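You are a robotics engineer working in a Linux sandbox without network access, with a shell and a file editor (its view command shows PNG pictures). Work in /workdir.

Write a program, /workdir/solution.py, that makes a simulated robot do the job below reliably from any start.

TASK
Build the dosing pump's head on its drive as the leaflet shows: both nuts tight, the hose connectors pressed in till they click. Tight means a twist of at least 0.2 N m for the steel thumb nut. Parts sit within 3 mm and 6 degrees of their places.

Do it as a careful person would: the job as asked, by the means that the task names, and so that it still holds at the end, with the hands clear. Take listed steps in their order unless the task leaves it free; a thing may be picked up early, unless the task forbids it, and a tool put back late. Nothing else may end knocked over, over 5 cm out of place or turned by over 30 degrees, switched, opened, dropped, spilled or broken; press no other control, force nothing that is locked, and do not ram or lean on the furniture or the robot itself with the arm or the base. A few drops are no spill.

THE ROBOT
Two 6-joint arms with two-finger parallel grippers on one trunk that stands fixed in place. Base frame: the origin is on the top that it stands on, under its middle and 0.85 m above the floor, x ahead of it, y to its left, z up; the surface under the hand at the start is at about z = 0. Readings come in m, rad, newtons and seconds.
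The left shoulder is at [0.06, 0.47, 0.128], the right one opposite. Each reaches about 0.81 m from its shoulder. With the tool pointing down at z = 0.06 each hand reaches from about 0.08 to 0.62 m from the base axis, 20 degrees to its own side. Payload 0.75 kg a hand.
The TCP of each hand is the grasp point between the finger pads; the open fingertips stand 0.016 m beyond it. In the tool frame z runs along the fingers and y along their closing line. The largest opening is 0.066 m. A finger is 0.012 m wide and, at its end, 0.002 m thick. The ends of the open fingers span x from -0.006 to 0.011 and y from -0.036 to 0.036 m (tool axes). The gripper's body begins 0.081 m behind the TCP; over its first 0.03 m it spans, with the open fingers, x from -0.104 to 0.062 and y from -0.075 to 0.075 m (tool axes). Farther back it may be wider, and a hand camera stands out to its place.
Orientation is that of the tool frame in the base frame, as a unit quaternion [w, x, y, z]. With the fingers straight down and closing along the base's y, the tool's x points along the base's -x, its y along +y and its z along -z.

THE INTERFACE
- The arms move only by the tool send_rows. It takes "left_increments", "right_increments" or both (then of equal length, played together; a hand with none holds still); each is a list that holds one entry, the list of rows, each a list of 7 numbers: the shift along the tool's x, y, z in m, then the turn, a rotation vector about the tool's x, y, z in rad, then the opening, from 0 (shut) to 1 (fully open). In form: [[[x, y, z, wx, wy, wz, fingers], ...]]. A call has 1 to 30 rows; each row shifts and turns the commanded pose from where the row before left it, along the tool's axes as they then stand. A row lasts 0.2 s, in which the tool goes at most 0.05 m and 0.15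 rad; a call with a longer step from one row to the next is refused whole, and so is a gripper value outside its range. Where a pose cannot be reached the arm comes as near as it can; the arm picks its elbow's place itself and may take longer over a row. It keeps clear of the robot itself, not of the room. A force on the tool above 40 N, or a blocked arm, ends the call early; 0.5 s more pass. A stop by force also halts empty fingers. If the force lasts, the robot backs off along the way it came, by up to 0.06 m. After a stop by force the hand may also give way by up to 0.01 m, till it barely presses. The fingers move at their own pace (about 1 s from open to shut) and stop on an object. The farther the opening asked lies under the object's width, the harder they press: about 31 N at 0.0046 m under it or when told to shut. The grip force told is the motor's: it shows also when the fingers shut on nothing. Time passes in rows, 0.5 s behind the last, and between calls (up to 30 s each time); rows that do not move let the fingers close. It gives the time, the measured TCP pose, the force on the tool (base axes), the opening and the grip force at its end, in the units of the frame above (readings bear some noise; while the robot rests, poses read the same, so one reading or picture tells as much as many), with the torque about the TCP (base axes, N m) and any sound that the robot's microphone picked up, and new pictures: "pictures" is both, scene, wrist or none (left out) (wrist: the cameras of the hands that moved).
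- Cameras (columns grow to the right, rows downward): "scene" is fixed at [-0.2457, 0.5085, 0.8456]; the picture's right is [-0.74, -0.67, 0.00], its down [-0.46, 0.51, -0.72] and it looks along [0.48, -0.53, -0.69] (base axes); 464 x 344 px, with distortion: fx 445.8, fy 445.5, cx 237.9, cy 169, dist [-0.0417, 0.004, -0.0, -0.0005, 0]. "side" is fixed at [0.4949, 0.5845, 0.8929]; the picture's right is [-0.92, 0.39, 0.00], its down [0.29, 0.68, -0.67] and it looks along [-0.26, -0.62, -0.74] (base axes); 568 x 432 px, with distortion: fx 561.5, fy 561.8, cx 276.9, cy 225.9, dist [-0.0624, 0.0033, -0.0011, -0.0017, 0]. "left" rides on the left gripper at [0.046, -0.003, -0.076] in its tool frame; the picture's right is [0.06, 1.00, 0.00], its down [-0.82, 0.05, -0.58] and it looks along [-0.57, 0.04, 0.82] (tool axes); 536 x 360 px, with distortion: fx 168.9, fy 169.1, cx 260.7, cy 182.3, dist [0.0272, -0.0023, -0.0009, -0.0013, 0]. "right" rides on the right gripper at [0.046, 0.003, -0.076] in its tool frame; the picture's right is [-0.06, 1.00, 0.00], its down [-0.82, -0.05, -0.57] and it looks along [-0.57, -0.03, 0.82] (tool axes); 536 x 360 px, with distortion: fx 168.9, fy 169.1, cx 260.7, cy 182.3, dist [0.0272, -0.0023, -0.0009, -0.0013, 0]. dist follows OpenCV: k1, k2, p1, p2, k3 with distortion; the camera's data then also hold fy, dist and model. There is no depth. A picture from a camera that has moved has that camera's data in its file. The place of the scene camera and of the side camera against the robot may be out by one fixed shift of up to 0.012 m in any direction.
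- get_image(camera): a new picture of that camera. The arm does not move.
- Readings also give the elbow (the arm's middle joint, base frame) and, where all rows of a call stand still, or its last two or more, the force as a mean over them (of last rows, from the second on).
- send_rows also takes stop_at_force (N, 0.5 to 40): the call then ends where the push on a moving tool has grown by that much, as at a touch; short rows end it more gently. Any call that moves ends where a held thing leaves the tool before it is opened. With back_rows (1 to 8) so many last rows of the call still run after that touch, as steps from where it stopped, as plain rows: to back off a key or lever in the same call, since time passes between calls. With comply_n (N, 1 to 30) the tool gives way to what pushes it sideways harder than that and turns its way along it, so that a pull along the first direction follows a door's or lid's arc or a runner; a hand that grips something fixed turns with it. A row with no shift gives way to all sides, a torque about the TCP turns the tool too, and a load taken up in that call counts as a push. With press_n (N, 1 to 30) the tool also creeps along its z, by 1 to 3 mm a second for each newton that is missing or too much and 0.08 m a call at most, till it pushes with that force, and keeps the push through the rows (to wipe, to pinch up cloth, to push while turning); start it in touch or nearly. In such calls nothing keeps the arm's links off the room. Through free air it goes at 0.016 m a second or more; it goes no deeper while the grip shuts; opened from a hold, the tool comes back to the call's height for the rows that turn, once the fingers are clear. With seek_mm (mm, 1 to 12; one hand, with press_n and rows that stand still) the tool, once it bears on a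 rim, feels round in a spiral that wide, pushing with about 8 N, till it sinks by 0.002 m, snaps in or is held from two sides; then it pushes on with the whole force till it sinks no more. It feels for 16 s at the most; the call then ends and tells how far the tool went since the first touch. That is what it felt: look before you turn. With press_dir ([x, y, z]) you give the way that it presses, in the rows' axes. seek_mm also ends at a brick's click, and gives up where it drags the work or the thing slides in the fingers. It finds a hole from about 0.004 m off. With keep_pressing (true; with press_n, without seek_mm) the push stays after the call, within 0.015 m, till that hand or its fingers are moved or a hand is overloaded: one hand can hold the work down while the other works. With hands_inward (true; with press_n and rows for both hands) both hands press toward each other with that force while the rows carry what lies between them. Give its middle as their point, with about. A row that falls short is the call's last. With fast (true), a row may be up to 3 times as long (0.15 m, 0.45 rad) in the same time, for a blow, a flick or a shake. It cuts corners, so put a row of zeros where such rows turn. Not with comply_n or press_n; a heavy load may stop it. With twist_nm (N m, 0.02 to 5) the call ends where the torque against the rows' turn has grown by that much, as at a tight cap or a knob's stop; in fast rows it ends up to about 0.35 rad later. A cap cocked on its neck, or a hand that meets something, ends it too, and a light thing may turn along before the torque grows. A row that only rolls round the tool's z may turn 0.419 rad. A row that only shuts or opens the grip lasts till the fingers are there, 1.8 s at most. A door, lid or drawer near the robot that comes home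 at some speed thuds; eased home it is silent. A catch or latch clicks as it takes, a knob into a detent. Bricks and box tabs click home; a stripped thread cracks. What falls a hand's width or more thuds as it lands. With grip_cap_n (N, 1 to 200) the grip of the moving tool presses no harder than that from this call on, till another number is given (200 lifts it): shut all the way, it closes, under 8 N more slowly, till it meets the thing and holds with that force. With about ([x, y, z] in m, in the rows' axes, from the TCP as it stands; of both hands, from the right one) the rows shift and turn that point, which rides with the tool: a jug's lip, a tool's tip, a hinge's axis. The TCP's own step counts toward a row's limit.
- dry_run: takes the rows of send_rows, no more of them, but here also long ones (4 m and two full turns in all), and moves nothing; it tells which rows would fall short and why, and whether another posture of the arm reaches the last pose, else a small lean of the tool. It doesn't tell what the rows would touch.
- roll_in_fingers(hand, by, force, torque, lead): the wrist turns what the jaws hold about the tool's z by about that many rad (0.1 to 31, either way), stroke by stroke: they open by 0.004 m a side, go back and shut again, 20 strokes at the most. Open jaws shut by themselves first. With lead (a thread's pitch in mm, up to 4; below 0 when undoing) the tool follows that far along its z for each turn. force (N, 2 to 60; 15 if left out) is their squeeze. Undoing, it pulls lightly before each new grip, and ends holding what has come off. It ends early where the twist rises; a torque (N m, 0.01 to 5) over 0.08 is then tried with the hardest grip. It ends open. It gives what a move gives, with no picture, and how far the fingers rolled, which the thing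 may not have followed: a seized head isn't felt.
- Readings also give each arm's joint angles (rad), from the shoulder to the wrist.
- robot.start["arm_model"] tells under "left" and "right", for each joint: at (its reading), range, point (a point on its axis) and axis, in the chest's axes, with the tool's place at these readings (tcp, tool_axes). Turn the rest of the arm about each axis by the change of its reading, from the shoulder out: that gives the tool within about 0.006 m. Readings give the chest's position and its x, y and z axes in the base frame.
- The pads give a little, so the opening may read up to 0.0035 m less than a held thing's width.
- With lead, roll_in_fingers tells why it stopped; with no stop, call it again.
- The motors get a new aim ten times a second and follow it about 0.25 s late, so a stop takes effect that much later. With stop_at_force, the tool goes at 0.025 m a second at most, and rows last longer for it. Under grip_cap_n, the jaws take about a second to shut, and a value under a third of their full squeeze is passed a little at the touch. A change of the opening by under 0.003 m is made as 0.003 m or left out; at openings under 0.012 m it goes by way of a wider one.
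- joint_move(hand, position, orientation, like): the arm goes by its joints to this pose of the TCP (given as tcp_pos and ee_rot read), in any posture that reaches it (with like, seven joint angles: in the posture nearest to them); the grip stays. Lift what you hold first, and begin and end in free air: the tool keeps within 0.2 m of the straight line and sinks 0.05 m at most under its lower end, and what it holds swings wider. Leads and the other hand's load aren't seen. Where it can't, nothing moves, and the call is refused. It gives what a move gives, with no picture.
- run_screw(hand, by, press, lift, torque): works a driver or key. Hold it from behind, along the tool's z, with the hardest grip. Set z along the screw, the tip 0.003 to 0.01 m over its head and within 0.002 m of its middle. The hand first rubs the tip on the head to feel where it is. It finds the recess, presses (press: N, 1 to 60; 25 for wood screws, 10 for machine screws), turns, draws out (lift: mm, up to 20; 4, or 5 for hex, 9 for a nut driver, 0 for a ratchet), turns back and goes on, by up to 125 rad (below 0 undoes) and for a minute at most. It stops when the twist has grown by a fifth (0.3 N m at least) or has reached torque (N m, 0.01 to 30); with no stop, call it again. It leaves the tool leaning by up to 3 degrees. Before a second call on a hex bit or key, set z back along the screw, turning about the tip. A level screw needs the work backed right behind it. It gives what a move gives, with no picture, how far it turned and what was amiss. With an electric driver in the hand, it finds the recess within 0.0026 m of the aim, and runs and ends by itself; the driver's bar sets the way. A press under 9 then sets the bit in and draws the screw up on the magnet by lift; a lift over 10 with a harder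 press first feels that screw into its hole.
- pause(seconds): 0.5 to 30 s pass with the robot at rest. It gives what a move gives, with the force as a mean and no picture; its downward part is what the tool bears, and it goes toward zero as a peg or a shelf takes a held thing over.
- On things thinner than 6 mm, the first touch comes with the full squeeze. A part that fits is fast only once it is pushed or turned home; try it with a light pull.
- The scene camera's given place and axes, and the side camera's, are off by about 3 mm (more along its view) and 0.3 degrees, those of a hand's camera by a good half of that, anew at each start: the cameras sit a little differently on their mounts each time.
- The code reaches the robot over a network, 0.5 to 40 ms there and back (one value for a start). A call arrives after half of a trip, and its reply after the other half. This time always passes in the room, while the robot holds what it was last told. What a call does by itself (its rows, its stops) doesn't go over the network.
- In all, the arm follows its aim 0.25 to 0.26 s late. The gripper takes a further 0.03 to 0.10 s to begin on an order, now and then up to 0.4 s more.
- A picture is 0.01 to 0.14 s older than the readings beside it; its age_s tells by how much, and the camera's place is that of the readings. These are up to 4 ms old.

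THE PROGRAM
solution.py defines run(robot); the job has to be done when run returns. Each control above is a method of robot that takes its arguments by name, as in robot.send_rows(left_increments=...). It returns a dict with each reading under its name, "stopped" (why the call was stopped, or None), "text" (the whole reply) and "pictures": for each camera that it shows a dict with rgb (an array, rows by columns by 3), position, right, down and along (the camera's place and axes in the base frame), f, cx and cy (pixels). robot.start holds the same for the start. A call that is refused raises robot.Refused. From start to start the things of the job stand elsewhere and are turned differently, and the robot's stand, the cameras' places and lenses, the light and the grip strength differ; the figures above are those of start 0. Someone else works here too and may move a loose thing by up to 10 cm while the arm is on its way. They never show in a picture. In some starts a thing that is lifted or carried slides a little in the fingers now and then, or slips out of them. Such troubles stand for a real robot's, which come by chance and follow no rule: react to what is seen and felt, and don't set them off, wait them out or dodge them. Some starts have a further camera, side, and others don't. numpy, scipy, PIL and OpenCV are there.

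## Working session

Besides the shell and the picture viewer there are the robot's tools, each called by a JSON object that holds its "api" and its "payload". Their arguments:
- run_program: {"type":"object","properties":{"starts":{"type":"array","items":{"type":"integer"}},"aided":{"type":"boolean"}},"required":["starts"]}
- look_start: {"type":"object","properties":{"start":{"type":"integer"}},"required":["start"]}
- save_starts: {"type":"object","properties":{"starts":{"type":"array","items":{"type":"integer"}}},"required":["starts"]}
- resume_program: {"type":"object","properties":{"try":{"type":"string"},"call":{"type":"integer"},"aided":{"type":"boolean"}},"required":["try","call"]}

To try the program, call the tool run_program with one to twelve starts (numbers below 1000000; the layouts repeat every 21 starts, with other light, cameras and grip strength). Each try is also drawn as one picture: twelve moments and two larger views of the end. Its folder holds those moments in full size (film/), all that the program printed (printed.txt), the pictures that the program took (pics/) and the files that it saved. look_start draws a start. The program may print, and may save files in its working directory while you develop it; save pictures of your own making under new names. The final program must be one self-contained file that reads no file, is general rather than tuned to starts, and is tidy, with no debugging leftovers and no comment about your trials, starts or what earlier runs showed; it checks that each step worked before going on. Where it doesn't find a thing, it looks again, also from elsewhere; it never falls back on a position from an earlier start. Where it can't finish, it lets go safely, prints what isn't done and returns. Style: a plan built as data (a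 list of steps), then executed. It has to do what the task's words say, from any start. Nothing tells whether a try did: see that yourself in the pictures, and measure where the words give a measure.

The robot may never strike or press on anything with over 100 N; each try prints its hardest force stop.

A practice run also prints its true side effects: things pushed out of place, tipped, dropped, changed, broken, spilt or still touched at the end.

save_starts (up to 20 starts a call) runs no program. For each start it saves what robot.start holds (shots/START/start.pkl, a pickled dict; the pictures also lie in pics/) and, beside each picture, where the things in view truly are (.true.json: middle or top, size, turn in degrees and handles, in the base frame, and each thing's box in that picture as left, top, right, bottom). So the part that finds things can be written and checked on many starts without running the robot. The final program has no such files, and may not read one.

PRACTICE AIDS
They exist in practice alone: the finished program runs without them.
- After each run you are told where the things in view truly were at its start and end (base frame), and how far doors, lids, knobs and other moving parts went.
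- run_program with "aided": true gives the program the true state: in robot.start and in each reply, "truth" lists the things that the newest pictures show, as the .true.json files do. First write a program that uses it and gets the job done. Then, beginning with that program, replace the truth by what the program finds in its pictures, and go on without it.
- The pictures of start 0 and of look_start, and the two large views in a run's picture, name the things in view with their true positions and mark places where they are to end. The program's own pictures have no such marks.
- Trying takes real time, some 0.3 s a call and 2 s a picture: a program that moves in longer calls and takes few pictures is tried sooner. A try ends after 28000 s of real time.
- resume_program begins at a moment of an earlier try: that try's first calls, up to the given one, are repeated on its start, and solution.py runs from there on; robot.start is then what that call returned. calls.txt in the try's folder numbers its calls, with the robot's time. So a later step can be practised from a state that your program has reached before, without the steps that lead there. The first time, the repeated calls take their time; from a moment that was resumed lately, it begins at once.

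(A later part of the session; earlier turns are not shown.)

```bash
cd /workdir; cat s/50_arm.py s/60_plan.py
```

```text
# ------------------------------------------------------------------------------------ motion

ROW_SHIFT, ROW_TURN = 45.0, 0.135      # what a row covers at full speed
FRICTION = np.array([3.7, 9.6, 8.0, 3.3, 3.9, 3.7]) * 1e-3      # lag at which a joint begins to turn
STIFFNESS = np.array([45, 265, 230, 40, 60, 7]) * 1e3           # N mm per rad of lag


class Arm:
    """One arm. Its joints rest short of their aims by friction and weight: the lag. Each move
    adds the lag that is to be expected, and corrects that figure by where the joints came to rest."""

    def __init__(self, robot, hand, calibration):
        self.robot, self.hand, self.calibration = robot, hand, calibration
        self.chain = calibration.chains[hand]
        self.handedness = np.sign(self.chain.axes[5] @ self.chain.home[:3, 2])
        self.reply = robot.start
        self.lag = self._play(self.q)[0]
        self.asked_opening = min(self.opening, FULL_OPENING)

    def reading(self, name):
        return self.reply[f'{self.hand}_{name}']

    @property
    def q(self):
        return np.array(self.reading('joint angles'))[JOINTS]

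    @property
    def opening(self):
        return 1000 * self.reading('opening')

    @property
    def tool(self):
        return self.tool_at(self.q)

    def tool_at(self, q):
        return self.calibration.links(self.hand, q)[0]

    def solve(self, goal, near=None):
        """Joint readings that reach the goal with some room left in every joint, or None."""
        q = self.calibration.readings(self.hand, goal, near)
        if q is None or (q < self.chain.limits[:, 0] + .1).any() or (q > self.chain.limits[:, 1] - .1).any():
            return None
        return q if q[0] < 1.29 and q[2] > .38 and q[4] > .2 else None

    def _play(self, q):
        """The middle and the half width of the band in which each joint's lag lies."""
        lever = self.chain.levers(q)
        middle = np.array([0, 1 - 40 * lever[1], -8.3, -100 * lever[3], -90 * lever[4], 0]) * 1e-3
        return middle, FRICTION + np.array([0, .03 * (lever[1] - .35), 0, 0, 0, 0])

    def line(self, goal, speed=ROW_SHIFT, start=None):
        """The joint readings, row by row, of a straight move."""
        q = self.q if start is None else start
        T, path = self.tool_at(q), []
        twist = twist_to(T, goal)
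        count = int(np.ceil(max(length(twist[:3]) / speed, length(twist[3:]) / ROW_TURN, 1)))
        for share in np.arange(1, count + 1) / count:
            q = self.calibration.readings(self.hand, nudged(T, share * twist), q)
            if q is None:
                raise Failed('a pose is out of reach')
            path.append(q)
        return path

    def sweep(self, goal, start=None):
        """The joint readings, row by row, of a move on which the joints turn together."""
        start = self.q if start is None else start
        shares = np.linspace(0, 1, 9)
        poses = [self.chain.forward(start + share * (goal - start))[0] for share in shares]
        twists = [twist_to(a, b) for a, b in zip(poses, poses[1:])]
        rows = np.cumsum([0] + [max(length(t[:3]) / ROW_SHIFT, length(t[3:]) / ROW_TURN, 1e-6) for t in twists])
        marks = np.linspace(0, rows[-1], int(np.ceil(rows[-1])) + 1)[1:]
        return [start + share * (goal - start) for share in np.interp(marks, rows, shares)]

    def follow(self, path, opening=None, touching=False):
        """Runs along the path and comes gently to rest; touching says that something may hold it up."""
        if opening is not None:
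            self.asked_opening = opening
        last = path[-1] - ([self.q] + path)[-2]
        if abs(last).max() > .02:
            path = path[:-1] + [path[-1] - .4 * last, path[-1] - .1 * last, path[-1]]
        else:
            path = path + path[-1:]
        start = q = self.q
        middle, band = self._play(q)
        side = np.clip((self.lag - middle) / band, -1, 1)
        aims = [q + self.lag]
        for goal in path:
            side = np.clip(side + (goal - q) / 5e-4, -1, 1)
            middle, band = self._play(goal)
            aims.append(goal + middle + side * band)
            q = goal
        rows = self._rows([self.chain.forward(aim)[0] for aim in aims])
        for first in range(0, len(rows), 30):
            self.send(rows[first:first + 30])
        self.lag = aims[-1] - self.q
        if not touching:
            slid = (abs(self.q - start) > 4e-3) & (abs(side) == 1)
            usual = np.where(slid, middle + side * band, np.clip(self.lag, middle - band, middle + band))
            self.lag += .7 * (usual - self.lag)

    def _rows(self, aims):
        rows = []
        for a, b in zip(aims, aims[1:]):
            twist = twist_to(a, b)
            count = int(np.ceil(max(length(twist[:3]) / 49.5, length(twist[3:]) / .149, 1)))
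            for share in np.arange(count) / count:
                axes = nudged(a, share * twist)[:3, :3]
                rows.append([*(twist[:3] @ axes / count / 1000), *(twist[3:] @ axes / count)])
        return rows

    def send(self, rows, **options):
        grip = float(np.clip(self.asked_opening / FULL_OPENING, 0, 1))
        rows = [[float(value) for value in row] + [grip] for row in rows]
        self.reply = self.robot.send_rows(**{self.hand + '_increments': [rows]}, pictures='none', **options)
        if self.reply['stopped'] or 'out of reach' in self.reply['text']:
            self.lag = np.zeros(6)
            if not (options and 'torque' in str(self.reply['stopped'])):
                raise Failed(f'the {self.hand} arm was stopped ({self.reply["stopped"] or "out of reach"})')

    def go(self, goal, speed=ROW_SHIFT, **options):
        self.follow(self.line(goal, speed), **options)

    def press(self, goal, force):
        """Aims the joints so that the fingertips, if they are held up at the goal, push straight down."""
        q = self.line(goal)[-1]
        T, axes, points = self.chain.forward(q)
        torques = -force * joint_twists(axes, points, T[:3, 3] + 15 * T[:3, 2])[2]
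        aims = np.linspace(self.q + self.lag, q + self._play(q)[0] + torques / STIFFNESS, 4 if force > 3 else 2)
        self.send(self._rows([self.chain.forward(aim)[0] for aim in aims]) + [[0] * 6] * 2 * (force > 3))
        self.lag = aims[-1] - self.q

    @property
    def spin(self):
        """How far the wrist is rolled about the tool's z."""
        return self.handedness * self.q[5]

    def roll(self, by, step, **options):
        """Rolls the wrist alone about the tool's z, in 28 rows at most, and tells how far it went."""
        start = self.q
        amount = by + np.sign(by) * FRICTION[5] - self.handedness * self.lag[5]
        count = max(int(np.ceil(abs(amount) / step)), 1)
        self.send([[0, 0, 0, 0, 0, amount / count]] * min(count, 28) + [[0] * 6] * 2, **options)
        if not self.reply['stopped']:
            self.lag += start - self.q
            self.lag[5] += self.handedness * amount * min(28 / count, 1)
        return self.handedness * (self.q[5] - start[5])

    def set_fingers(self, opening):
        self.asked_opening = opening
        self.send([[0] * 6])

    def picture(self):
        return self.robot.get_image(camera=self.hand)['pictures'][self.hand]


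# ---------------------------------------------------------------------------------- planning

FINGER_END, PAD_MIDDLE, PAD_HALF_WIDTH = 18.0, 1.0, 6.0     # in the tool frame
APPROACH = 32.0                 # the straight stretch before a grip


@dataclass(eq=False)
class Part:
    kind: str
    T: np.ndarray
    mounted: bool = False

    @property
    def shape(self):
        return SHAPES[self.kind]

    @property
    def body(self):
        return self.shape, self.T

    @property
    def place(self):
        return self.T[:3, 3]

    @property
    def tilt(self):
        return angle(self.T[:3, 2], Z)


@dataclass(frozen=True)
class Handle:
    """Where a kind of part is held."""
    centre: tuple       # in the part's frame
    width: float
    dip: float          # how far the fingers' ends may reach below the centre
    play: float         # room beside each finger as it comes down
    yaws: tuple         # of the tool about the part's axis, in degrees
    tilts: tuple        # of the tool about its closing line, in degrees


ANY_YAW = tuple(range(0, 360, 15))
HANDLES = {'rotor': Handle((0, 0, 0), 56, 3, 5, ANY_YAW, (0, 12, -12, 24, -24)),
           'disc': Handle((0, 0, 0), 56, 3, 5, ANY_YAW, (0, 12, -12, 24, -24)),
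           'roller': Handle((0, 0, 0), 16, 5, 4.5, ANY_YAW, (0, 15, -15, 30, -30, 45, -42)),
           'nut': Handle((0, 0, 0), 25.4, 4.5, 4.5, ANY_YAW, (0, 15, -15, 30, -30, 45, -42)),
           'cassette': Handle((44, 0, 49), 12, 7, 6, (90, 270), (0, 12, -12, 22, -22, 28, -28, 35, -35)),
           'cover': Handle((0, 0, 16), 16, 8, 6, ANY_YAW, (0, 12, -12, 22, -22, 30, -30)),
           'connector': Handle((0, 0, 0), 13.8, 5.3, 4.5, (0, 180), (42, -42, 48, -48, 45, -45))}
ROUND = ('roller', 'nut', 'connector')


@cache
def hand_points(opening):
    """Points on the hand in the tool frame, and the room that each of them needs."""
    def block(low, high, step):
        grid = np.array(list(product(*(np.linspace(a, b, int((b - a) / step) + 2) for a, b in zip(low, high)))))
        return grid[(np.isclose(grid, low) | np.isclose(grid, high)).any(1)]

    finger = []
    for back in (0, 4, 8, 13, 18, 24, 31, 39, 47, 55, 63, 74, 86):
        share = min(back / 63, 1)
        finger.append(block((-5 - 23 * share, opening / 2 + 8 * share, FINGER_END - back),
                            (7 + 25 * share, opening / 2 + 3 + 29 * share, FINGER_END - back), 4 + 6 * share))
    finger = np.unique(np.vstack(finger), axis=0)
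    points = np.vstack([finger, finger * [1, -1, 1],
                        block((-25, -75, -106), (25, 75, -81), 14),         # rail
                        block((25, -14, -100), (62, 14, -66), 12),          # camera
                        block((-104, -22, -145), (-25, 22, -98), 16),       # bracket
                        block((-35, -32, -215), (35, 32, -106), 24)])       # motors
    return points, np.interp(FINGER_END - points[:, 2], (0, 20, 100), (.8, 2, 5))


def room_shape():
    """The furniture round the work, in the base frame."""
    s = Shape()
    s.box((-300, -1200, -100), (1200, 1200, 0))             # table
    s.box((228, -1000, 0), (590, -535, 170))                # instrument
    s.box((130, 335, 0), (620, 600, 115))                   # glassware
    s.box((440, 335, 0), (620, 600, 185))
    s.post((0, 0), 52, 0, 600)                              # pole
    for y in (-470, 470):                                   # the arms' feet
        s.post((60, y), 110, 0, 20)
        s.post((60, y), 68, 0, 180)
    return s


def leaflet_shape():
    """The leaning sheet: x runs along its foot, y up the sheet and z out of its face."""
    s = Shape()
    s.border(rectangle(210, 148.5, y=148.5), 0, Z, None, 'bright', [30, 20], trim=6, outward=1e-3)
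    s.box((-214, -4, -100), (214, 300, 0))
    return s


ROOM, LEAFLET = room_shape(), leaflet_shape()


def clearance(arm, q, opening, bodies, load=None):
    """The least room to spare between the bodies and the arm at readings q, with its load's points."""
    tool, _, joints = arm.calibration.links(arm.hand, q)
    points, needed = hand_points(round(opening))
    if load is not None:
        points, needed = np.vstack([points, load]), np.r_[needed, np.zeros(len(load))]
    points = np.vstack([apply(tool, points), np.linspace(joints[2], joints[4], 8)])
    needed = np.r_[needed, np.full(8, 45)]
    least = 60.0
    for shape, T in bodies:
        local = apply(inverse(T), points)
        near = ((local > shape.bounds[0] - 60) & (local < shape.bounds[1] + 60)).all(1)
        if near.any():
            least = min(least, (shape.distance(local[near]) - needed[near]).min())
    return least


@dataclass
class Transfer:
    """A way to carry a part to a goal in one grip."""
    arm: Arm
    grip: np.ndarray        # the tool's pose in the part's frame
    opening: float
    goal: np.ndarray        # the part's pose at the end
    cost: float


def grips(part, tilts):
    """Poses of the tool in the part's frame, with the opening to come down with and a cost."""
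    handle = HANDLES[part.kind]
    ends = (np.eye(3), turn(np.pi * Y)) if part.kind in ('roller', 'nut') and part.tilt > 1.2 else (np.eye(3),)
    for end, yaw, tilt in product(ends, handle.yaws, tilts):
        R = end @ facing(yaw * DEG, tilt * DEG)
        axes = part.T[:3, :3] @ R
        lean = angle(axes[:, 2], -Z)
        if lean < 52 * DEG and abs(axes[2, 1]) < (.35 if part.tilt < .4 else .1):
            slant = min(lean, abs(tilt) * DEG) if part.tilt < .4 else lean
            beyond = (handle.dip - PAD_HALF_WIDTH * np.sin(slant)) / np.cos(slant)
            pinch = [PAD_MIDDLE * (part.kind != 'nut'), 0, FINGER_END - beyond]
            yield pose(handle.centre - R @ pinch, R), handle.width + 2 * handle.play, abs(tilt) / 20


def posture_cost(arm, q):
    """Grows as the arm nears a stretched elbow, a straight wrist or the end of the wrist's roll."""
    return 8 * max(.7 - q[2], 0) + 4 * max(.6 - q[4], 0) + 3 * max(abs(q[5]) - 2.3, 0) + .2 * abs(q[5]) + .3 * abs(q[3])


def stance_cost(arm, tool, away, opening, bodies):
    """The cost of taking up the tool pose from a place that is shifted by away; None if it can't be."""
    q = arm.solve(tool)
    outer = None if q is None else arm.solve(shifted(tool, away), q)
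    if outer is None:
        return None
    room = clearance(arm, q, opening, bodies)
    if room < 0:
        return None
    room = min(room + 4, clearance(arm, (q + outer) / 2, opening, bodies), clearance(arm, outer, opening, bodies))
    upright = [body for body in bodies if body[0] is not ROOM and body[0] is not STATION]
    room = min(room + 3, clearance(arm, q, opening, upright))
    return None if room < 0 else max(posture_cost(arm, q), posture_cost(arm, outer)) + 12 / (2 + room)


def plan_transfer(arms, part, goals, rise, bodies, tilts):
    """The cheapest way to take the part to one of the goals, coming down on it from rise above."""
    best, known = None, {}
    for (grip, opening, cost), arm in product(sorted(grips(part, tilts), key=lambda g: g[2]), arms):
        if best and cost >= best.cost:
            break
        pick = part.T @ grip
        taking = stance_cost(arm, pick, -APPROACH * pick[:3, 2], opening, bodies)
        if taking is None or best and cost + taking >= best.cost:
            continue
        for goal in goals:
            put = goal @ grip
            if put[2, 2] > -np.cos(52 * DEG):
                continue
            key = (arm.hand, *np.round(put[:3, 3]), *np.round(put[:3, :3].ravel(), 2))
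            if key not in known:
                known[key] = stance_cost(arm, put, rise * Z, HANDLES[part.kind].width + 6, bodies)
            if known[key] is not None:
                total = cost + taking + known[key] + .4 * length(twist_to(pick, put)[3:])
                if not best or total < best.cost:
                    best = Transfer(arm, grip, opening, goal, total)
    return best


def plan_travel(arm, start, goal, opening, bodies, load):
    """A path between two postures that goes as high as it must to keep clear."""
    def raised(q, height):
        while arm.tool_at(q)[2, 3] < height and q[1] > -1.2:
            q = q - [0, .04, 0, 0, -.03 * (q[4] < 1.9), 0]
        return q

    def room(path):
        dense = [a + share * (b - a) for a, b in zip([start] + path, path) for share in (.5, 1)]
        return min(clearance(arm, q, opening, bodies, load) for q in dense)

    wanted = min(16, *(clearance(arm, q, opening, bodies, load) - 2 for q in (start, goal)))
    options = []
    for height in (0, 90, 130, 170, 210, 250, 300):
        up, over = raised(start, height), raised(goal, height)
        path = [q for a, b in ((start, up), (up, over), (over, goal)) if a is not b for q in arm.sweep(b, a)]
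        options.append((room(path), path))
        if options[-1][0] >= wanted:
            return path
    spare, path = max(options, key=lambda option: option[0])
    if spare < min(wanted, 2):
        raise Failed('there is no clear way for the hand')
    return path
```

```bash
cd /workdir; cat s/65_find.py x/harness.py x/exp1.py x/m4.py
```

```text
# ------------------------------------------------------------------------------------ search

def peaks(score, size, count):
    """Rows and columns of the highest local maxima."""
    rows, columns = np.nonzero((score == maximum_filter(score, size)) & (score > 0))
    order = np.argsort(-score[rows, columns])[:count]
    return rows[order], columns[order]


def find_station(picture):
    """The station's pose in the base frame, from a fixed camera: its drive is a bright square on a dark board."""
    view = View(picture, stated_pose(picture))
    grid = np.stack(np.meshgrid(np.arange(0, 700, 5.), np.arange(-500, 500, 5.), [DRIVE_TOP]), -1)[:, :, 0]
    light = view.colours(view.project(grid)).mean(2)
    rows, columns = peaks(cv2.blur(light, (27, 27)) - cv2.blur(light, (55, 55)), 15, 6)
    fits = [fit_shape(STATION, pose((x + 5, y, 0), turn(yaw * Z)), [view], spread([20, 20, 4], [.004, .004, .1]),
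                      (12, 8, 5, 3, 2))
            for x, y, _ in grid[rows, columns] for yaw in (0, -.12, .12)]
    return max(fits, key=lambda fit: fit.score * min(fit.count, 120))


def find_leaflet(views):
    """The pose of the leaflet, which leans back behind the board."""
    axes = turn(27 * DEG * Y) @ np.array([[0, 0, -1], [-1, 0, 0], [0, 1, 0]])
    return max((fit_shape(LEAFLET, pose((x, y, 0), axes), views, spread([20, 20, 2], [.01, .03, .04]), (12, 8, 5, 3))
                for x, y in product(range(115, 240, 30), range(-40, 160, 40))), key=lambda fit: fit.score ** 2 * fit.count)


@dataclass(frozen=True)
class Rest:
    """A way in which a kind of part can lie."""
    tilt: float         # of its axis, in degrees
    height: float       # of its origin over what it lies on
    yaws: range         # that look different, in degrees

    def axes(self, yaw):
        return turn(yaw * DEG * Z) @ turn(self.tilt * DEG * Y)


RESTS = {'cassette': [Rest(0, 0, range(0, 360, 5))],
         'cover': [Rest(0, 0, range(0, 180, 6))],
         'rotor': [Rest(0, 4.4, range(0, 90, 15))],
         'disc': [Rest(0, 4.4, range(0, 90, 15))],
         'connector': [Rest(90, 6.9, range(0, 360, 15))],
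         'roller': [Rest(0, 8.5, range(1)), Rest(90, 8, range(0, 180, 20))],
         'nut': [Rest(0, 8, range(1)), Rest(180, 8, range(1)), Rest(90, 12.6, range(0, 360, 20)),
                 Rest(37, 10.5, range(0, 360, 30))]}
LEVELS = {'cassette': 46, 'cover': 15, 'rotor': 15, 'disc': 15, 'connector': 15, 'roller': 20, 'nut': 20}


def ground(place):
    """The height of what a part would lie on there."""
    return max(z for z, (low, high) in ((0.0, (-np.inf, np.inf)), (BOARD_TOP, (BOARD_LOW, BOARD_HIGH)),
                                        (DRIVE_TOP, (DRIVE_LOW, DRIVE_HIGH)))
               if (place[:2] > low).all() and (place[:2] < high).all())


class EdgeMap:
    """The edges on one level as seen from above, each spot taken from the view that is nearest to it."""
    STEP = 1.5

    def __init__(self, views, z, low, high):
        xs, ys = (np.arange(a, b, self.STEP) for a, b in zip(low, high))
        self.grid = np.stack(np.meshgrid(xs, ys, [z]), -1)[:, :, 0]
        self.slope, self.answers = np.zeros((2, len(ys), len(xs), 3), np.float32), {}
        nearest, coarse = np.full((len(ys), len(xs)), 450.0), self.grid[1::3, 1::3]
        for view in views:
            shown = view.shows(coarse.reshape(-1, 3), [(STATION, np.eye(4))]).reshape(coarse.shape[:2])
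            shown = cv2.resize(shown.astype(np.uint8), (len(xs), len(ys)), interpolation=cv2.INTER_NEAREST) > 0
            distance = np.linalg.norm(self.grid - view.eye, axis=2)
            better = shown & (distance < nearest)
            image = cv2.GaussianBlur(view.colours(view.project(self.grid)), (0, 0), .6)
            self.slope[:, better] = np.array(np.gradient(image, axis=(1, 0)))[:, better]
            nearest[better] = distance[better]

    def answer(self, cue, direction):
        """How well each spot fits an edge with this cue whose outer side lies that way (in 16ths of a turn)."""
        if (cue, direction) not in self.answers:
            c, s = np.cos(direction * np.pi / 8), np.sin(direction * np.pi / 8)
            fall, stray = -c * self.slope[0] - s * self.slope[1], s * self.slope[0] - c * self.slope[1]
            if cue == CUE['any']:
                fall, stray = np.sqrt((fall ** 2).mean(2)), np.sqrt((stray ** 2).mean(2))
            else:
                fall, stray = fall @ CUE_WEIGHTS[cue], abs(stray @ CUE_WEIGHTS[cue])
            strength = np.clip((fall - 1.2 * stray - 1) / 4, 0, 1).astype(np.float32)
            self.answers[cue, direction] = np.pad(cv2.dilate(strength, np.ones((2, 2))), 70)
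        return self.answers[cue, direction]

    def candidates(self, kind, count):
        """The poses at which the part's outline fits best."""
        shape, (rows, columns), found = SHAPES[kind], self.grid.shape[:2], []
        for rest in RESTS[kind]:
            scores = np.zeros((len(rest.yaws), rows, columns), np.float32)
            for score, yaw in zip(scores, rest.yaws):
                R = rest.axes(yaw)
                eye = (55 + shape.bounds[1][2]) * R[2]
                points, _, out, cues = shape.contour(eye)
                shown = ~shape.hides(points, eye, -.6)
                for point, way, cue in zip(points[shown] @ R.T, out[shown] @ R.T, cues[shown]):
                    i, j = 70 + np.round(point[:2] / self.STEP).astype(int)
                    score += self.answer(cue, round(heading(way) * 8 / np.pi) % 16)[j:j + rows, i:i + columns]
            for row, column in zip(*peaks(cv2.GaussianBlur(scores.max(0), (0, 0), .8), 11, count)):
                R = rest.axes(rest.yaws[scores[:, row, column].argmax()])
                found += resting_poses(shape, pose((*self.grid[row, column, :2], rest.height), R))
        return found


def resting_poses(shape, T):
    """How a part can lie that would have the pose T on the bare table: level, or leaning on the board's edge."""
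    level = shifted(T, ground(T[:3, 3]) * Z)
    points, poses = apply(T, shape.skin), [level]
    if any(ground(point) == BOARD_TOP for point in points):
        for out, edge in ((X, BOARD_HIGH[0]), (Y, BOARD_HIGH[1]), (-X, BOARD_LOW[0]), (-Y, BOARD_LOW[1])):
            hinge = edge * abs(out) + BOARD_TOP * Z
            overhang = ((points - hinge) @ out).max()
            if overhang > 16 and (T[:3, 3] - hinge) @ out > -8:
                tipped = pose(hinge, turn(np.arcsin(BOARD_TOP / overhang) * np.cross(Z, out))) @ shifted(T, BOARD_TOP * Z - hinge)
                poses.append(pose((*T[:2, 3], tipped[2, 3]), tipped[:3, :3]))
    return poses


def fit_resting(kind, T, views, blockers, play):
    """Fits a part that lies near T to the nearest views that show it."""
    shape = SHAPES[kind]
    views = sorted((view for view in views if view.shows(apply(T, shape.skin) + 3 * Z, blockers[:1]).mean() > .7),
                   key=lambda view: length(view.eye - T[:3, 3]))[:3]
    leaning = .02 < angle(T[:3, 2], Z) % (np.pi / 2) < np.pi / 2 - .02
    prior = spread([play, play, 1.5 if leaning else .6], [.06 if leaning else .015] * 2, .15)
    return fit_shape(shape, T, views, prior, (4, 3, 2, 1.5), blockers)


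# ---- development harness
import pickle, time, os, sys, traceback
np.set_printoptions(precision=2, suppress=True, linewidth=200)
LOG=[]
def dbg(*a): print('[%d %.0f]'%(len(LOG),CLOCK[0]),*[round(x,2) if isinstance(x,float) else x for x in a],flush=True)
CLOCK=[0]
class Logged:
    def __init__(s,robot): s._r=robot; s.start=robot.start; s.Refused=robot.Refused; s.truth=robot.start.get('truth')
    def __getattr__(s,name):
        def call(**k):
            t=time.time(); r=getattr(s._r,name)(**k); CLOCK[0]=r.get('clock',CLOCK[0])
            c=dict(r); c['pictures']={n:{**p,'rgb':cv2.imencode('.png',p['rgb'])[1]} for n,p in r.get('pictures',{}).items()}
            LOG.append((name,k,c,time.time()-t)); return r
        return call
def extra(r): return ' | '.join(l for l in r['text'].split('\n') if l and not l.startswith(('left_','right_','chest','clock','right joints','left joints','pictures','truth')))
def save_state(job,name):
    robots=[(a,a.robot,a.reply) for a in job.arms.values()]
    for a,_,r in robots: a.robot=None; a.reply={k:v for k,v in r.items() if k!='pictures'}
    d={k:v for k,v in job.__dict__.items() if k not in('robot','views')}
    import io
    class P(pickle.Pickler):
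        def persistent_id(s,o):
            if isinstance(o,type) and o.__name__ in('Arm','Part','Calibration','Chain','Transfer'): return o.__name__
    with open(f'state_{name}.pkl','wb') as f: P(f).dump(d)
    for a,rb,r in robots: a.robot=rb; a.reply=r
    dbg('== state',name,'call',len(LOG)+OFFSET[0])
OFFSET=[0]
def load_state(job,path):
    class U(pickle.Unpickler):
        def persistent_load(s,p): return globals()[p]
    job.__dict__.update(U(open(path,'rb')).load())
    for a in job.arms.values(): a.robot=job.robot; a.reply=job.robot.start
def run(robot):
    r=Logged(robot); t=time.time()
    try: main(r)
    except Exception: traceback.print_exc(file=sys.stdout)
    finally:
        pickle.dump((r.start,LOG),open('log.pkl','wb')); print('real',round(time.time()-t),'in calls',round(sum(l[3] for l in LOG)),'pictures',sum(l[0]=='get_image' for l in LOG),round(sum(l[3] for l in LOG if l[0]=='get_image')))


class Job:
    def __init__(self, robot):
        self.robot = robot
        self.calibration = Calibration(robot.start)
        self.arms = {hand: Arm(robot, hand, self.calibration) for hand in HANDS}
        self.parts, self.held, self.in_hand = [], None, None
        self.leaflet = None

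    def bodies(self, *but):
        return [(ROOM, self.calibration.base), (STATION, np.eye(4)), (LEAFLET, self.leaflet)] + [p.body for p in self.parts if p not in but]

    def look(self, arm):
        if self.held: self.held.T = arm.tool @ self.in_hand
        blockers = [p.body for p in self.parts]
        view, score = self.calibration.locate(arm.hand, arm.q, arm.picture(), arm.opening, blockers, unloaded=self.held is None)
        view.tool = view.T @ inverse(self.calibration.mount(arm.hand))
        view.score = score
        return view

    def track(self, part, view, prior, reaches=(6, 4, 2.5, 1.5)):
        return fit_shape(part.shape, part.T, [view], prior, reaches, [(STATION, np.eye(4))] + [p.body for p in self.parts if p is not part])

    def travel(self, arm, goal, opening=None, then=None):
        load = None if self.held is None else apply(self.in_hand, self.held.shape.skin)
        q = arm.solve(goal)
        wide = max(arm.opening, opening or 0)
        path = plan_travel(arm, arm.q, q, wide, self.bodies(self.held), load)
        if then is not None: path += arm.line(then, 15, q)
        arm.follow(path, opening)

    def park(self, busy):
        for h, arm in self.arms.items():
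            goal = self.calibration.base @ pose((330, 330 if h == 'left' else -380, 250), facing(0))
            if arm is not busy and length(arm.tool[:3, 3] - goal[:3, 3]) > 30: self.travel(arm, goal)

    def retruth(self, part):
        new = [p for p in from_truth(self, things(self.robot.get_image(camera='scene'))) if p.kind == part.kind and all(length(p.place - o.place) > 12 for o in self.parts if o is not part)]
        if new: part.T = min(new, key=lambda p: length(p.place - part.place)).T
        dbg('retruth', len(new), part.place)

    def pick(self, part, goals, rise, hands=HANDS, tilts=None):
        for attempt in range(3):
            t=time.process_time()
            if part.kind == 'connector': part.T = upright_roll(part.T)
            plan = plan_transfer([self.arms[h] for h in hands], part, goals, rise, self.bodies(part), tilts or HANDLES[part.kind].tilts)
            arm = plan.arm; self.park(arm); grip = part.T @ plan.grip
            dbg('plan', part.kind, arm.hand, 'cost', plan.cost, 'q', arm.solve(grip), arm.solve(plan.goal @ plan.grip), round(time.process_time()-t,1))
            self.travel(arm, shifted(grip, -APPROACH * grip[:3, 2]), plan.opening)
            view = self.look(arm)
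            fit = self.track(part, view, spread([4, 4, .5], [.02, .02, .1]), (10, 6, 4, 2.5, 1.5))
            if part.kind == 'connector':
                fits = [fit_shape(part.shape, part.T @ pose(R=turn(a * X)), [view], spread([4, 4, 1], [.1, .1, .1]), (8, 6, 4, 2.5, 1.5), [(STATION, np.eye(4))]) for a in (0, np.pi)]
                dbg('ends', [f.score for f in fits]); fit = max(fits, key=lambda f: f.score)
                if fit is fits[1] and fit.score > .4:
                    part.T = upright_roll(fit.T); continue
                fit.T = upright_roll(fit.T)
            e = twist_to(part.T, fit.T); dbg('hover', view.score, 'fit', fit.score, fit.count, e[:3], e[3:] / DEG)
            if fit.score > .4: break
            self.retruth(part)
        part.T = fit.T
        arm.go(part.T @ plan.grip, 15)
        for k in range(4):
            view = self.look(arm)
            fit = self.track(part, view, spread([1, 1, .3], [.01, .01, .03]), (3, 2, 1.5)); part.T = fit.T
            e = twist_to(view.tool, part.T @ plan.grip); dbg('down', view.score, 'fit', fit.score, fit.count, 'err', e[:3], e[3:] / DEG, 'vis-read', twist_to(arm.tool, view.tool)[:3])
            if length(e[:3]) < 1.6 or k == 3: break
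            arm.go(nudged(arm.tool, e))
        arm.set_fingers(0)
        self.held, self.in_hand = part, inverse(view.tool) @ part.T
        dbg('grip', arm.opening, arm.reading('grasp_force'))
        self.centre_load(plan)
        arm.go(shifted(arm.tool, 30 * Z), 15)
        self.see_load(arm, 'lifted')
        return plan

    def centre_load(self, plan):
        c = apply(self.in_hand, np.array(HANDLES[self.held.kind].centre, float))
        self.in_hand = shifted(self.in_hand, -c[1] * Y)

    def see_load(self, arm, tag):
        view = self.look(arm); part = self.held; part.T = view.tool @ self.in_hand
        R = np.kron(np.eye(2), view.tool[:3, :3])
        fit = fit_shape(part.shape, part.T, [view], R @ spread([1.5, .5, 1], [.03, .06, .05]) @ R.T, (5, 3, 2, 1.5), [(STATION, np.eye(4))] + [p.body for p in self.parts if p is not part], HANDLES[part.kind].centre)
        new = inverse(view.tool) @ fit.T; e = twist_to(self.in_hand, new); d = twist_to(arm.tool, view.tool)
        dbg(tag, 'st', view.score, 'fit', fit.score, fit.count, 'slip', e[:3], e[3:] / DEG, 'vis-read', d[:3], 'at', fit.T[:3, 3], 'tilt', angle(fit.T[:3,2],Z)/DEG)
        self.in_hand, part.T = new, fit.T
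        return view

    def put(self, plan, depth, seek=True, off=(0,0,0)):
        arm, part = plan.arm, self.held
        over = shifted(plan.goal, (depth + 4) * Z + off)
        self.travel(arm, shifted(over, 20 * Z) @ inverse(self.in_hand), then=over @ inverse(self.in_hand))
        for k in range(4):
            self.see_load(arm, 'over')
            if part.kind in ROUND: over = pose(over[:3, 3], swing(part.T[:3, 2], Z) @ part.T[:3, :3])
            e = twist_to(part.T, over); dbg('   err', e[:3], e[3:] / DEG)
            if length(e[:2]) < .8 and length(e[3:]) < 1.5 * DEG or k == 3: break
            arm.go(over @ inverse(part.T) @ arm.tool)
        return over

    def lower(self, arm, goal, speed=8):
        arm.go(goal @ inverse(self.held.T) @ arm.tool, speed, touching=True)
        dbg('lowered F', arm.reading('force'), 'lag', arm.lag * 1e3)
        self.see_load(arm, 'low'); e = twist_to(self.held.T, goal); dbg('   left', e[:3], e[3:] / DEG)
        return e[2]

    def seek(self, arm, n=10, mm=3):
        arm.send([[0] * 6] * 2, press_n=n, seek_mm=mm, press_dir=list(map(float, -arm.tool[2, :3])))
        dbg('seek', extra(arm.reply)); arm.lag = arm._play(arm.q)[0]
        self.see_load(arm, 'sought')

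    def release(self, arm):
        part = self.held; part.mounted = True
        arm.set_fingers(min(HANDLES[part.kind].width + 8, 66)); self.held = None
        arm.go(shifted(arm.tool, 45 * Z), 15)
        view = self.look(arm); fit = self.track(part, view, spread([1, 1, 3], [.02, .02, .05])); part.T = fit.T
        dbg('released', fit.score, part.place, 'tilt', part.tilt / DEG, 'yaw', heading(part.T[:3, 0]) / DEG)

    def mount(self, part, goals, depth, hands=HANDS, enter=7, release=True, tilts=None):
        plan = self.pick(part, goals, depth + 24, hands, tilts); arm = plan.arm
        over = self.put(plan, depth)
        seat = pose(plan.goal[:3, 3], over[:3, :3])
        for k in range(6):
            left = self.lower(arm, shifted(seat, (depth - enter) * Z), 4)
            if left > -enter + 2.5 or not release: break
            arm.go(over @ inverse(part.T) @ arm.tool); self.see_load(arm, 'again')
        if not release: return arm, seat
        for k in range(2):
            if self.lower(arm, seat, 10) > -3: break
        self.release(arm)

def things(r):
    t = r['truth']; return t['things'] if isinstance(t, dict) else t


def from_truth(job, things):
    B = job.calibration.base; out = []
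    for t in things:
        kind = {'pump rotor': 'rotor', 'rotor disc': 'disc', 'pump roller': 'roller', 'steel thumb nut': 'nut', 'tube cassette': 'cassette', 'pump cover': 'cover', 'hose connector': 'connector'}.get(t['name'])
        if not kind: continue
        c = np.array(t['centre']) * 1000; foot = t['foot_top_z'][0] * 1000; yaw = t['yaw'] * DEG; R = turn(yaw * Z)
        if kind in ('rotor', 'disc'): c[2] = foot + 4.4
        if kind in ('cassette', 'cover'): c[2] = foot; R = turn((yaw + np.pi / 2) * Z)
        if kind == 'cassette': c += 8 * R[:, 0]
        if kind in ('nut','roller') and 10 < t['tilt'] < 170: R = R @ turn(t['tilt'] * DEG * X)
        if kind == 'connector': R = R @ turn(np.pi / 2 * X)
        if not any(p.kind == kind and length(p.place - apply(B, c)) < 5 for p in out): out.append(Part(kind, B @ pose(c, R)))
    return out

def yaws(place, n, first=0.0): return [pose(place, turn((first + 2 * np.pi * k / n) * Z)) for k in range(n)]
def begin(job, robot):
    cal = job.calibration; truth = robot.start['truth']; truth = truth['things'] if isinstance(truth, dict) else truth
    d = [t for t in truth if t['name'] == 'pump drive'][0]; yaw = (d['yaw'] + 90) * DEG
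    cal.set_station(np.array(d['centre']) * 1000 + 5 * turn(yaw * Z)[:, 0], yaw)
    for h in HANDS: cal.check_mount(h, robot.start['pictures'][h])
    job.parts = from_truth(job, truth)
    job.leaflet = cal.base @ pose((461 if abs(d['centre'][1]+.087)<.001 and d['centre'][0]<.324 else 487, -28, 0), turn(27 * DEG * Y) @ np.array([[0, 0, -1], [-1, 0, 0], [0, 1, 0.]]))
    for h, x, y, yw in [('left', 230, 60, -30), ('left', 330, 220, -20), ('right', 350, -260, 20), ('right', 300, -120, 60)]:
        arm = job.arms[h]; job.travel(arm, cal.base @ pose((x, y, 215), facing(yw * DEG))); view = job.look(arm); dbg('survey', view.score)
    fit = fit_shape(SHAFT, np.eye(4), [view], spread([.3, .3, .1], [1e-3, 1e-3, .3]), (3, 2, 1.5)); dbg('shaft', fit.score, fit.count, heading(fit.T[:3, 0]) / DEG)
    return heading(fit.T[:3, 0])
def get(job, kind): return min((p for p in job.parts if p.kind == kind and not p.mounted), key=lambda p: length(p.place))

def upright_roll(T):
    z = T[:3, 2]; y = unit(np.cross(Z, z)); return pose(T[:3, 3], np.c_[np.cross(y, z), y, z])
def choose(job, kind, goalsets, rise, tilts=None, flat=True):
    best = None
    for part in [p for p in job.parts if p.kind == kind and not p.mounted and (not flat or p.tilt < .3)]:
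        for i, goals in enumerate(goalsets):
            plan = plan_transfer(list(job.arms.values()), part, goals, rise, job.bodies(part), tilts or HANDLES[kind].tilts)
            if plan and (not best or plan.cost < best[0].cost): best = plan, part, i
            if plan: break
    return best[1], best[2]
KP = np.array([45, 265, 230, 40, 60, 7.])
def push(arm, goal, force, rows=3):
    q = arm.calibration.readings(arm.hand, goal, arm.q); T, axes, points = arm.chain.forward(q)
    tau = force * joint_twists(axes, points, T[:3, 3] + 15 * T[:3, 2]).T @ np.r_[0, 0, -1e-3, 0, 0, 0]
    start = arm.q + arm.lag; aim = q + arm._play(q)[0] + tau / KP
    arm.send(arm._rows([arm.chain.forward(start + s * (aim - start))[0] for s in np.linspace(0, 1, rows + 1)]) + [[0] * 6] * 2)
    arm.lag = aim - arm.q
def main(robot):
    job = Job.__new__(Job); job.robot = robot; OFFSET[0] = 269
    load_state(job, '/workdir/runs/017_start4/state_turned.pkl')
    arm = job.arms['right']
    def true(): dbg('      true', [(t['centre'], t['tilt']) for t in things(LOG[-1][2]) if 'conn' in t['name'] and t['centre'][2] > .1])
    for p in job.parts:
        if p.kind == 'nut' and p.place[2] > 100: p.mounted = True
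        if p.kind == 'connector': p.T = pose(p.place, turn(np.pi / 2 * Z) @ p.T[:3, :3])
    arm.set_fingers(36); arm.lag = np.zeros(6); arm.go(shifted(arm.tool, 40 * Z), 15)
    def press(con, seat, forces):
        corr = np.zeros(3)
        for f in forces:
            goal = pose(np.r_[seat[:2, 3], con.place[2]] + corr, swing(con.T[:3, 2], Z) @ con.T[:3, :3])
            push(arm, goal @ inverse(con.T) @ arm.tool, f); dbg('push', f, extra(arm.reply), arm.reading('force'), 'lag', arm.lag * 1e3); done = 'click' in arm.reply['text']
            job.see_load(arm, '   '); true()
            corr[:2] -= .6 * (con.place[:2] - seat[:2, 3])
            if done: return True
    for port, way in (((-52, -46), 'A'), ((-52, 46), 'B')):
        con = min((p for p in job.parts if p.kind == 'connector' and not p.mounted), key=lambda p: p.place[1])
        plan = job.pick(con, yaws((*port, 117), 24), 34, ['right'])
        over = job.put(plan, 10)
        seat = pose(plan.goal[:3, 3], over[:3, :3])
        job.lower(arm, shifted(seat, 6 * Z), 4); true()
        if way == 'A':
            press(con, seat, (4, 7, 10, 13, 16, 19, 22, 25, 28)); push(arm, arm.tool, 3); job.release(arm); true(); continue
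        press(con, seat, (4, 7, 10)); push(arm, arm.tool, 3)
        arm.set_fingers(22); job.held = None; dbg(extra(arm.reply))
        arm.go(shifted(arm.tool, -35 * arm.tool[:3, 2]), 15)
        view = job.look(arm); fit = job.track(con, view, spread([1, 1, 2], [.1, .1, .001])); con.T = fit.T; dbg('standing', fit.score, con.place, con.tilt / DEG); true()
        if fit.score < .4: return
        options = [pose((*port, con.place[2] - 5.5 + 18) - facing(y * DEG)[:, 0], facing(y * DEG)) for y in range(0, 360, 15)]
        costs = [stance_cost(arm, T, 32 * Z, 23, job.bodies(con)) for T in options]
        T = options[int(np.argmin([99 if c is None else c for c in costs]))]
        job.travel(arm, shifted(T, 32 * Z), 23, T)
        for k in range(3):
            view = job.look(arm); fit = job.track(con, view, spread([1, 1, 1], [.05, .05, .001])); e = twist_to(view.tool, T); dbg('above', view.score, fit.score, fit.T[:3, 3], e[:3]); con.T = fit.T; true()
            if length(e[:3]) < 1.3: break
            arm.go(nudged(arm.tool, e), 8)
        arm.set_fingers(0); dbg('grip', arm.opening); job.held, job.in_hand = con, inverse(view.tool) @ con.T
        job.see_load(arm, 'gripped'); true(); save_state(job, 'regripped')
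        press(con, seat, (6, 10, 14, 18, 22, 26, 30)); push(arm, arm.tool, 3); job.release(arm); true()
```

```bash
cd /workdir; cat dev.py t7.py t6.py t5.py t2.py; ls runs | tail -20; ls v | head -50
```

```text
"""dev helpers: loads the solution's modules as one namespace"""
import glob,pickle,json,sys,time,os
import numpy as np, cv2
from tl import sheet
np.set_printoptions(precision=2,suppress=True,linewidth=200)
for _f in sorted(glob.glob('/workdir/s/[0-9]*.py')): exec(compile(open(_f).read(),_f,'exec'))
def overlay(view,items,s=2,crop=None,label=''):
    im=cv2.resize(view.image[:,:,::-1].clip(0,255).astype(np.uint8),None,fx=s,fy=s,interpolation=cv2.INTER_CUBIC)
    for i,(shape,T) in enumerate(items):
        m=view.match(shape,T,[b for j,b in enumerate(items) if j!=i],2)
        if not m: continue
        P,px,n,w=m; uv=view.project(apply(T,P)); r=((px-uv)*n).sum(1)
        for u,ok in zip((uv+.5)*s-.5,(abs(r)<.8)&(w>.3)): cv2.circle(im,(int(round(u[0])),int(round(u[1]))),int(s>=3),(0,255,0) if ok else (0,0,255),-1)
    if crop is not None:
        u=view.project(np.array(crop[0],float))*s; im=cv2.getRectSubPix(im,(crop[1],crop[2]),(float(u[0]),float(u[1])))
    im=im[::-1,::-1].copy(); cv2.putText(im,label,(4,14),0,.5,(0,255,255),1); return im
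def load(run):
    st,L=pickle.load(open(glob.glob(f'/workdir/runs/{run}*/log.pkl')[0] if not os.path.exists(run) else run,'rb'))
    for l in L:
        for p in l[2].get('pictures',{}).values(): p['rgb']=cv2.imdecode(p['rgb'],1)
    return st,L
def pics(run,idx,crop=(170,130,370,290),s=2.6,cols=3,out='v/a.png'):
    st,L=load(run); ims=[]
    for i in idx:
        while not L[i-1][2].get('pictures'): i-=1
        im=list(L[i-1][2]['pictures'].values())[0]['rgb'][::-1,::-1,::-1]
        if crop: im=im[crop[1]:crop[3],crop[0]:crop[2]]
        im=cv2.resize(im,None,fx=s,fy=s,interpolation=cv2.INTER_CUBIC); cv2.putText(im,str(i),(4,14),0,.5,(0,255,255),1); ims.append(im)
    sheet(ims,out,cols,1,rot=False)
from t6 import *
KIND={'pump rotor': 'rotor', 'rotor disc': 'disc', 'pump roller': 'roller', 'steel thumb nut': 'nut', 'tube cassette': 'cassette', 'pump cover': 'cover', 'hose connector': 'connector'}
def truths(n):
    out=[]
    for t in D[n]['truth']:
        if t['name'] in KIND:
            p=apply(D[n]['B'],np.array(t['centre'])*1000)
            out=[o for o in out if not(o[0]==KIND[t['name']] and length(o[1]-p)<6)]+[(KIND[t['name']],p,t['tilt'],t['yaw'])]
    return out
if __name__=='__main__':
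  for n in map(int,sys.argv[1:]):
    V=views(n); t=time.time(); maps={}; tr=truths(n); f=find_leaflet([V[1],V[9]]); print(n,'leaflet',round(f.score,2),f.count,f.T[:3,3].round(),round(time.time()-t,1))
    for kind in RESTS:
        t=time.time(); z=LEVELS[kind]
        if z not in maps: maps[z]=EdgeMap(V,z,(-320,-460),(220,360))
        C=maps[z].candidates(kind,{'roller':10,'nut':8}.get(kind,4)); t1=time.time()-t
        F=sorted(((fit_resting(kind,T,V,[(STATION,np.eye(4))],4),i) for i,T in enumerate(C)),key=lambda f:-f[0].score)
        s='';seen=[]
        for f,i in F:
            p=f.T[:3,3]
            if any(length(p-o)<10 for o in seen): continue
            seen.append(p); near=min(tr,key=lambda o:length((o[1]-p)[:2])); d=length((near[1]-p)[:2])
            s+=' %s%.2f/%d'%('*' if near[0]==kind and d<12 else '(%s)'%near[0][:3] if d<30 else '',f.score,f.count)
            if near[0]==kind and d<12: s+='[#%d %.0f° %.0f° %.1f]'%(i,angle(f.T[:3,2],Z)/DEG,near[2],d)
            elif f.score>.5: s+=str(p[:2].round().astype(int).tolist())+'%.0f°'%(angle(f.T[:3,2],Z)/DEG)
            if len(seen)>=sum(o[0]==kind for o in tr)+2: break
        print('  ',kind[:4],sum(o[0]==kind for o in tr),s,'  t %.1f %.1f'%(t1,time.time()-t-t1))
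from dev import *
D=pickle.load(open('v/survey.pkl','rb'))
def views(n):
    out=[]
    for h,q,p,T,cov in D[n]['V']:
        v=View(p,T); v.covered=cov; out.append(v)
    return out
if __name__=='__main__':
    ims=[]
    for n in map(int,sys.argv[1:]):
        V=views(n)
        g=np.stack(np.meshgrid(np.arange(340,-460,-1.),np.arange(220,-320,-1.)),-1)[...,::-1]; g=np.dstack([g,np.full(g.shape[:2],12.)])
        best=np.full(g.shape[:2],1e9); im=np.zeros(g.shape,np.float32)
        for v in V:
            ok=v.shows(g.reshape(-1,3),[(STATION,np.eye(4))]).reshape(g.shape[:2]); d=np.where(ok,np.linalg.norm(g-v.eye,axis=2),2e9)
            c=v.colours(v.project(g)); im[d<best]=c[d<best]; best=np.minimum(best,d)
        im=im[:,:,::-1].clip(0,255).astype(np.uint8).copy(); cv2.putText(im,str(n),(4,14),0,.5,(0,255,255),1); ims.append(im)
    sheet(ims,'v/a.png',2,1.2,rot=False)
from dev import *
exec(open('x/harness.py').read()); exec(open('x/exp1.py').read())
D={}
for n in (0,2,3,4,5,6,9,11,12,14,18,19):
    st,L=load(f'runs/010_start{n}/log.pkl'); cal=Calibration(st)
    ok=[cal.check_mount(h,st['pictures'][h]) for h in HANDS]
    f=find_station(st['pictures']['scene']); cal.set_station(f.T[:3,3],heading(f.T[:3,0]))
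    V=[];sc=[];t=time.time()
    for i,l in enumerate(L):
        if l[0]=='get_image' and l[1]['camera']!='scene':
            h=l[1]['camera']; r=L[i-1][2]; q=np.array(r[h+'_joint angles'])[JOINTS]
            v,s=cal.locate(h,q,l[2]['pictures'][h],1000*r[h+'_opening'],[]); V.append((h,q,l[2]['pictures'][h],v.T,v.covered)); sc.append(round(s,2))
    for i,(h,q,p,T,cov) in enumerate(V):
        v,s=cal.locate(h,q,p,66,[],learn=False); V[i]=(h,q,p,v.T,cov); sc[i]=(round(s,2),round(length((inverse(v.T)@T@pose((0,0,280)))[:3,3]-280*Z),1))
    truth={}
    for l in [(0,0,st)]+L:
        for t_ in l[2].get('truth',[]) if isinstance(l[2].get('truth',[]),list) else l[2]['truth']['things']:
            truth[(t_['name'],tuple(np.round(t_['centre'],2)))]=t_
    d=[t_ for t_ in truth.values() if t_['name']=='pump drive'][0]
    print(n,ok,sc,cal.values[:2]-np.array(d['centre'][:2])*1000-[5,0],round(cal.values[2]/DEG-d['yaw']-90,1),round(time.time()-t,1))
    yaw=(d['yaw']+90)*DEG; B=inverse(pose(np.r_[d['centre'][:2],0]*1000+5*turn(yaw*Z)[:,0],turn(cal.values[2]*Z)))
    D[n]=dict(V=V,truth=list(truth.values()),B=B,base=cal.base)
pickle.dump(D,open('v/survey.pkl','wb'))
from dev import *
exec(open('x/harness.py').read()); exec(open('x/exp1.py').read())
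def getview(run,i,state,hand='right',blockers=()):
    st,L=load(run)
    class R: start=st
    job=Job.__new__(Job); job.robot=R; load_state(job,state); cal=job.calibration
    k=i-2
    while hand+'_joint angles' not in L[k][2]: k-=1
    r=L[k][2]; q=np.array(r[hand+'_joint angles'])[JOINTS]
    return cal.locate(hand,q,L[i-1][2]['pictures'][hand],1000*r[hand+'_opening'],blockers,False)[0],job
def wire(view,lines,s,crop,label=''):
    u=view.project(np.array(crop[0],float)); w,h=crop[1:]
    M=np.array([[s,0,w/2-s*u[0]],[0,s,h/2-s*u[1]]]); im=cv2.warpAffine(view.image[:,:,::-1].clip(0,255).astype(np.uint8),M,(w,h),flags=cv2.INTER_CUBIC)
    for P,c in lines:
        for p in view.project(np.array(P,float))@M[:,:2].T+M[:,2]: cv2.circle(im,(int(round(p[0])),int(round(p[1]))),1,c,-1)
    im=im[::-1,::-1].copy(); cv2.putText(im,label,(4,14),0,.5,(0,255,255),1); return im
def circ(c,r,n=24): a=np.arange(n)*2*np.pi/n; return np.array(c)+r*np.c_[np.cos(a),np.sin(a),0*a]
def rect(hx,hy,z): C=[np.r_[c,z] for c in rectangle(hx,hy)]; return np.vstack([np.linspace(a,b,25) for a,b in zip(C,C[1:]+C[:1])])
if __name__=='__main__':
    ims=[]
    for run,i in (('021',27),('021',51),('014_start4',35)):
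        v,job=getview(run,i,'runs/017_start4/state_turned.pkl')
        c=[p for p in job.parts if p.kind=='cassette'][0]; f=fit_shape(c.shape,pose((0,0,70)),[v],spread([1,1,1],[.003,.003,.02]),(3,2,1.5)); print(f.score,f.T[:3,3],heading(f.T[:3,0])/DEG); v.T=pose((0,0,70))@inverse(f.T)@v.T
        lines=[(rect(34,62,109),(0,0,255)),(rect(34,62,114.7),(0,255,0)),(circ((0,0,135),8),(0,255,255)),(circ((0,-49,130.7),12.7),(0,255,255)),(circ((0,-49,118.7),12.7),(255,0,255)),(circ((0,49,114.7),3.2,10),(0,255,0))]
        ims+=[wire(v,l,5,((-10,0,118),950,560),run) for l in ([],lines)]
    sheet(ims,'v/a.png',2,1,rot=False)
010_start5
010_start6
010_start9
011_start12
011_start4
011_start9
012_start12
012_start4
012_start9
013_start12
013_start4
014_start4
015_start4
016_start4
017_start4
018_start4
019_start4
020_start4
021_start4
022_start4
VV.pkl
a.png
all0.png
all1.png
b.png
layouts.txt
p005.pkl
scene.png
side.png
survey.pkl
```

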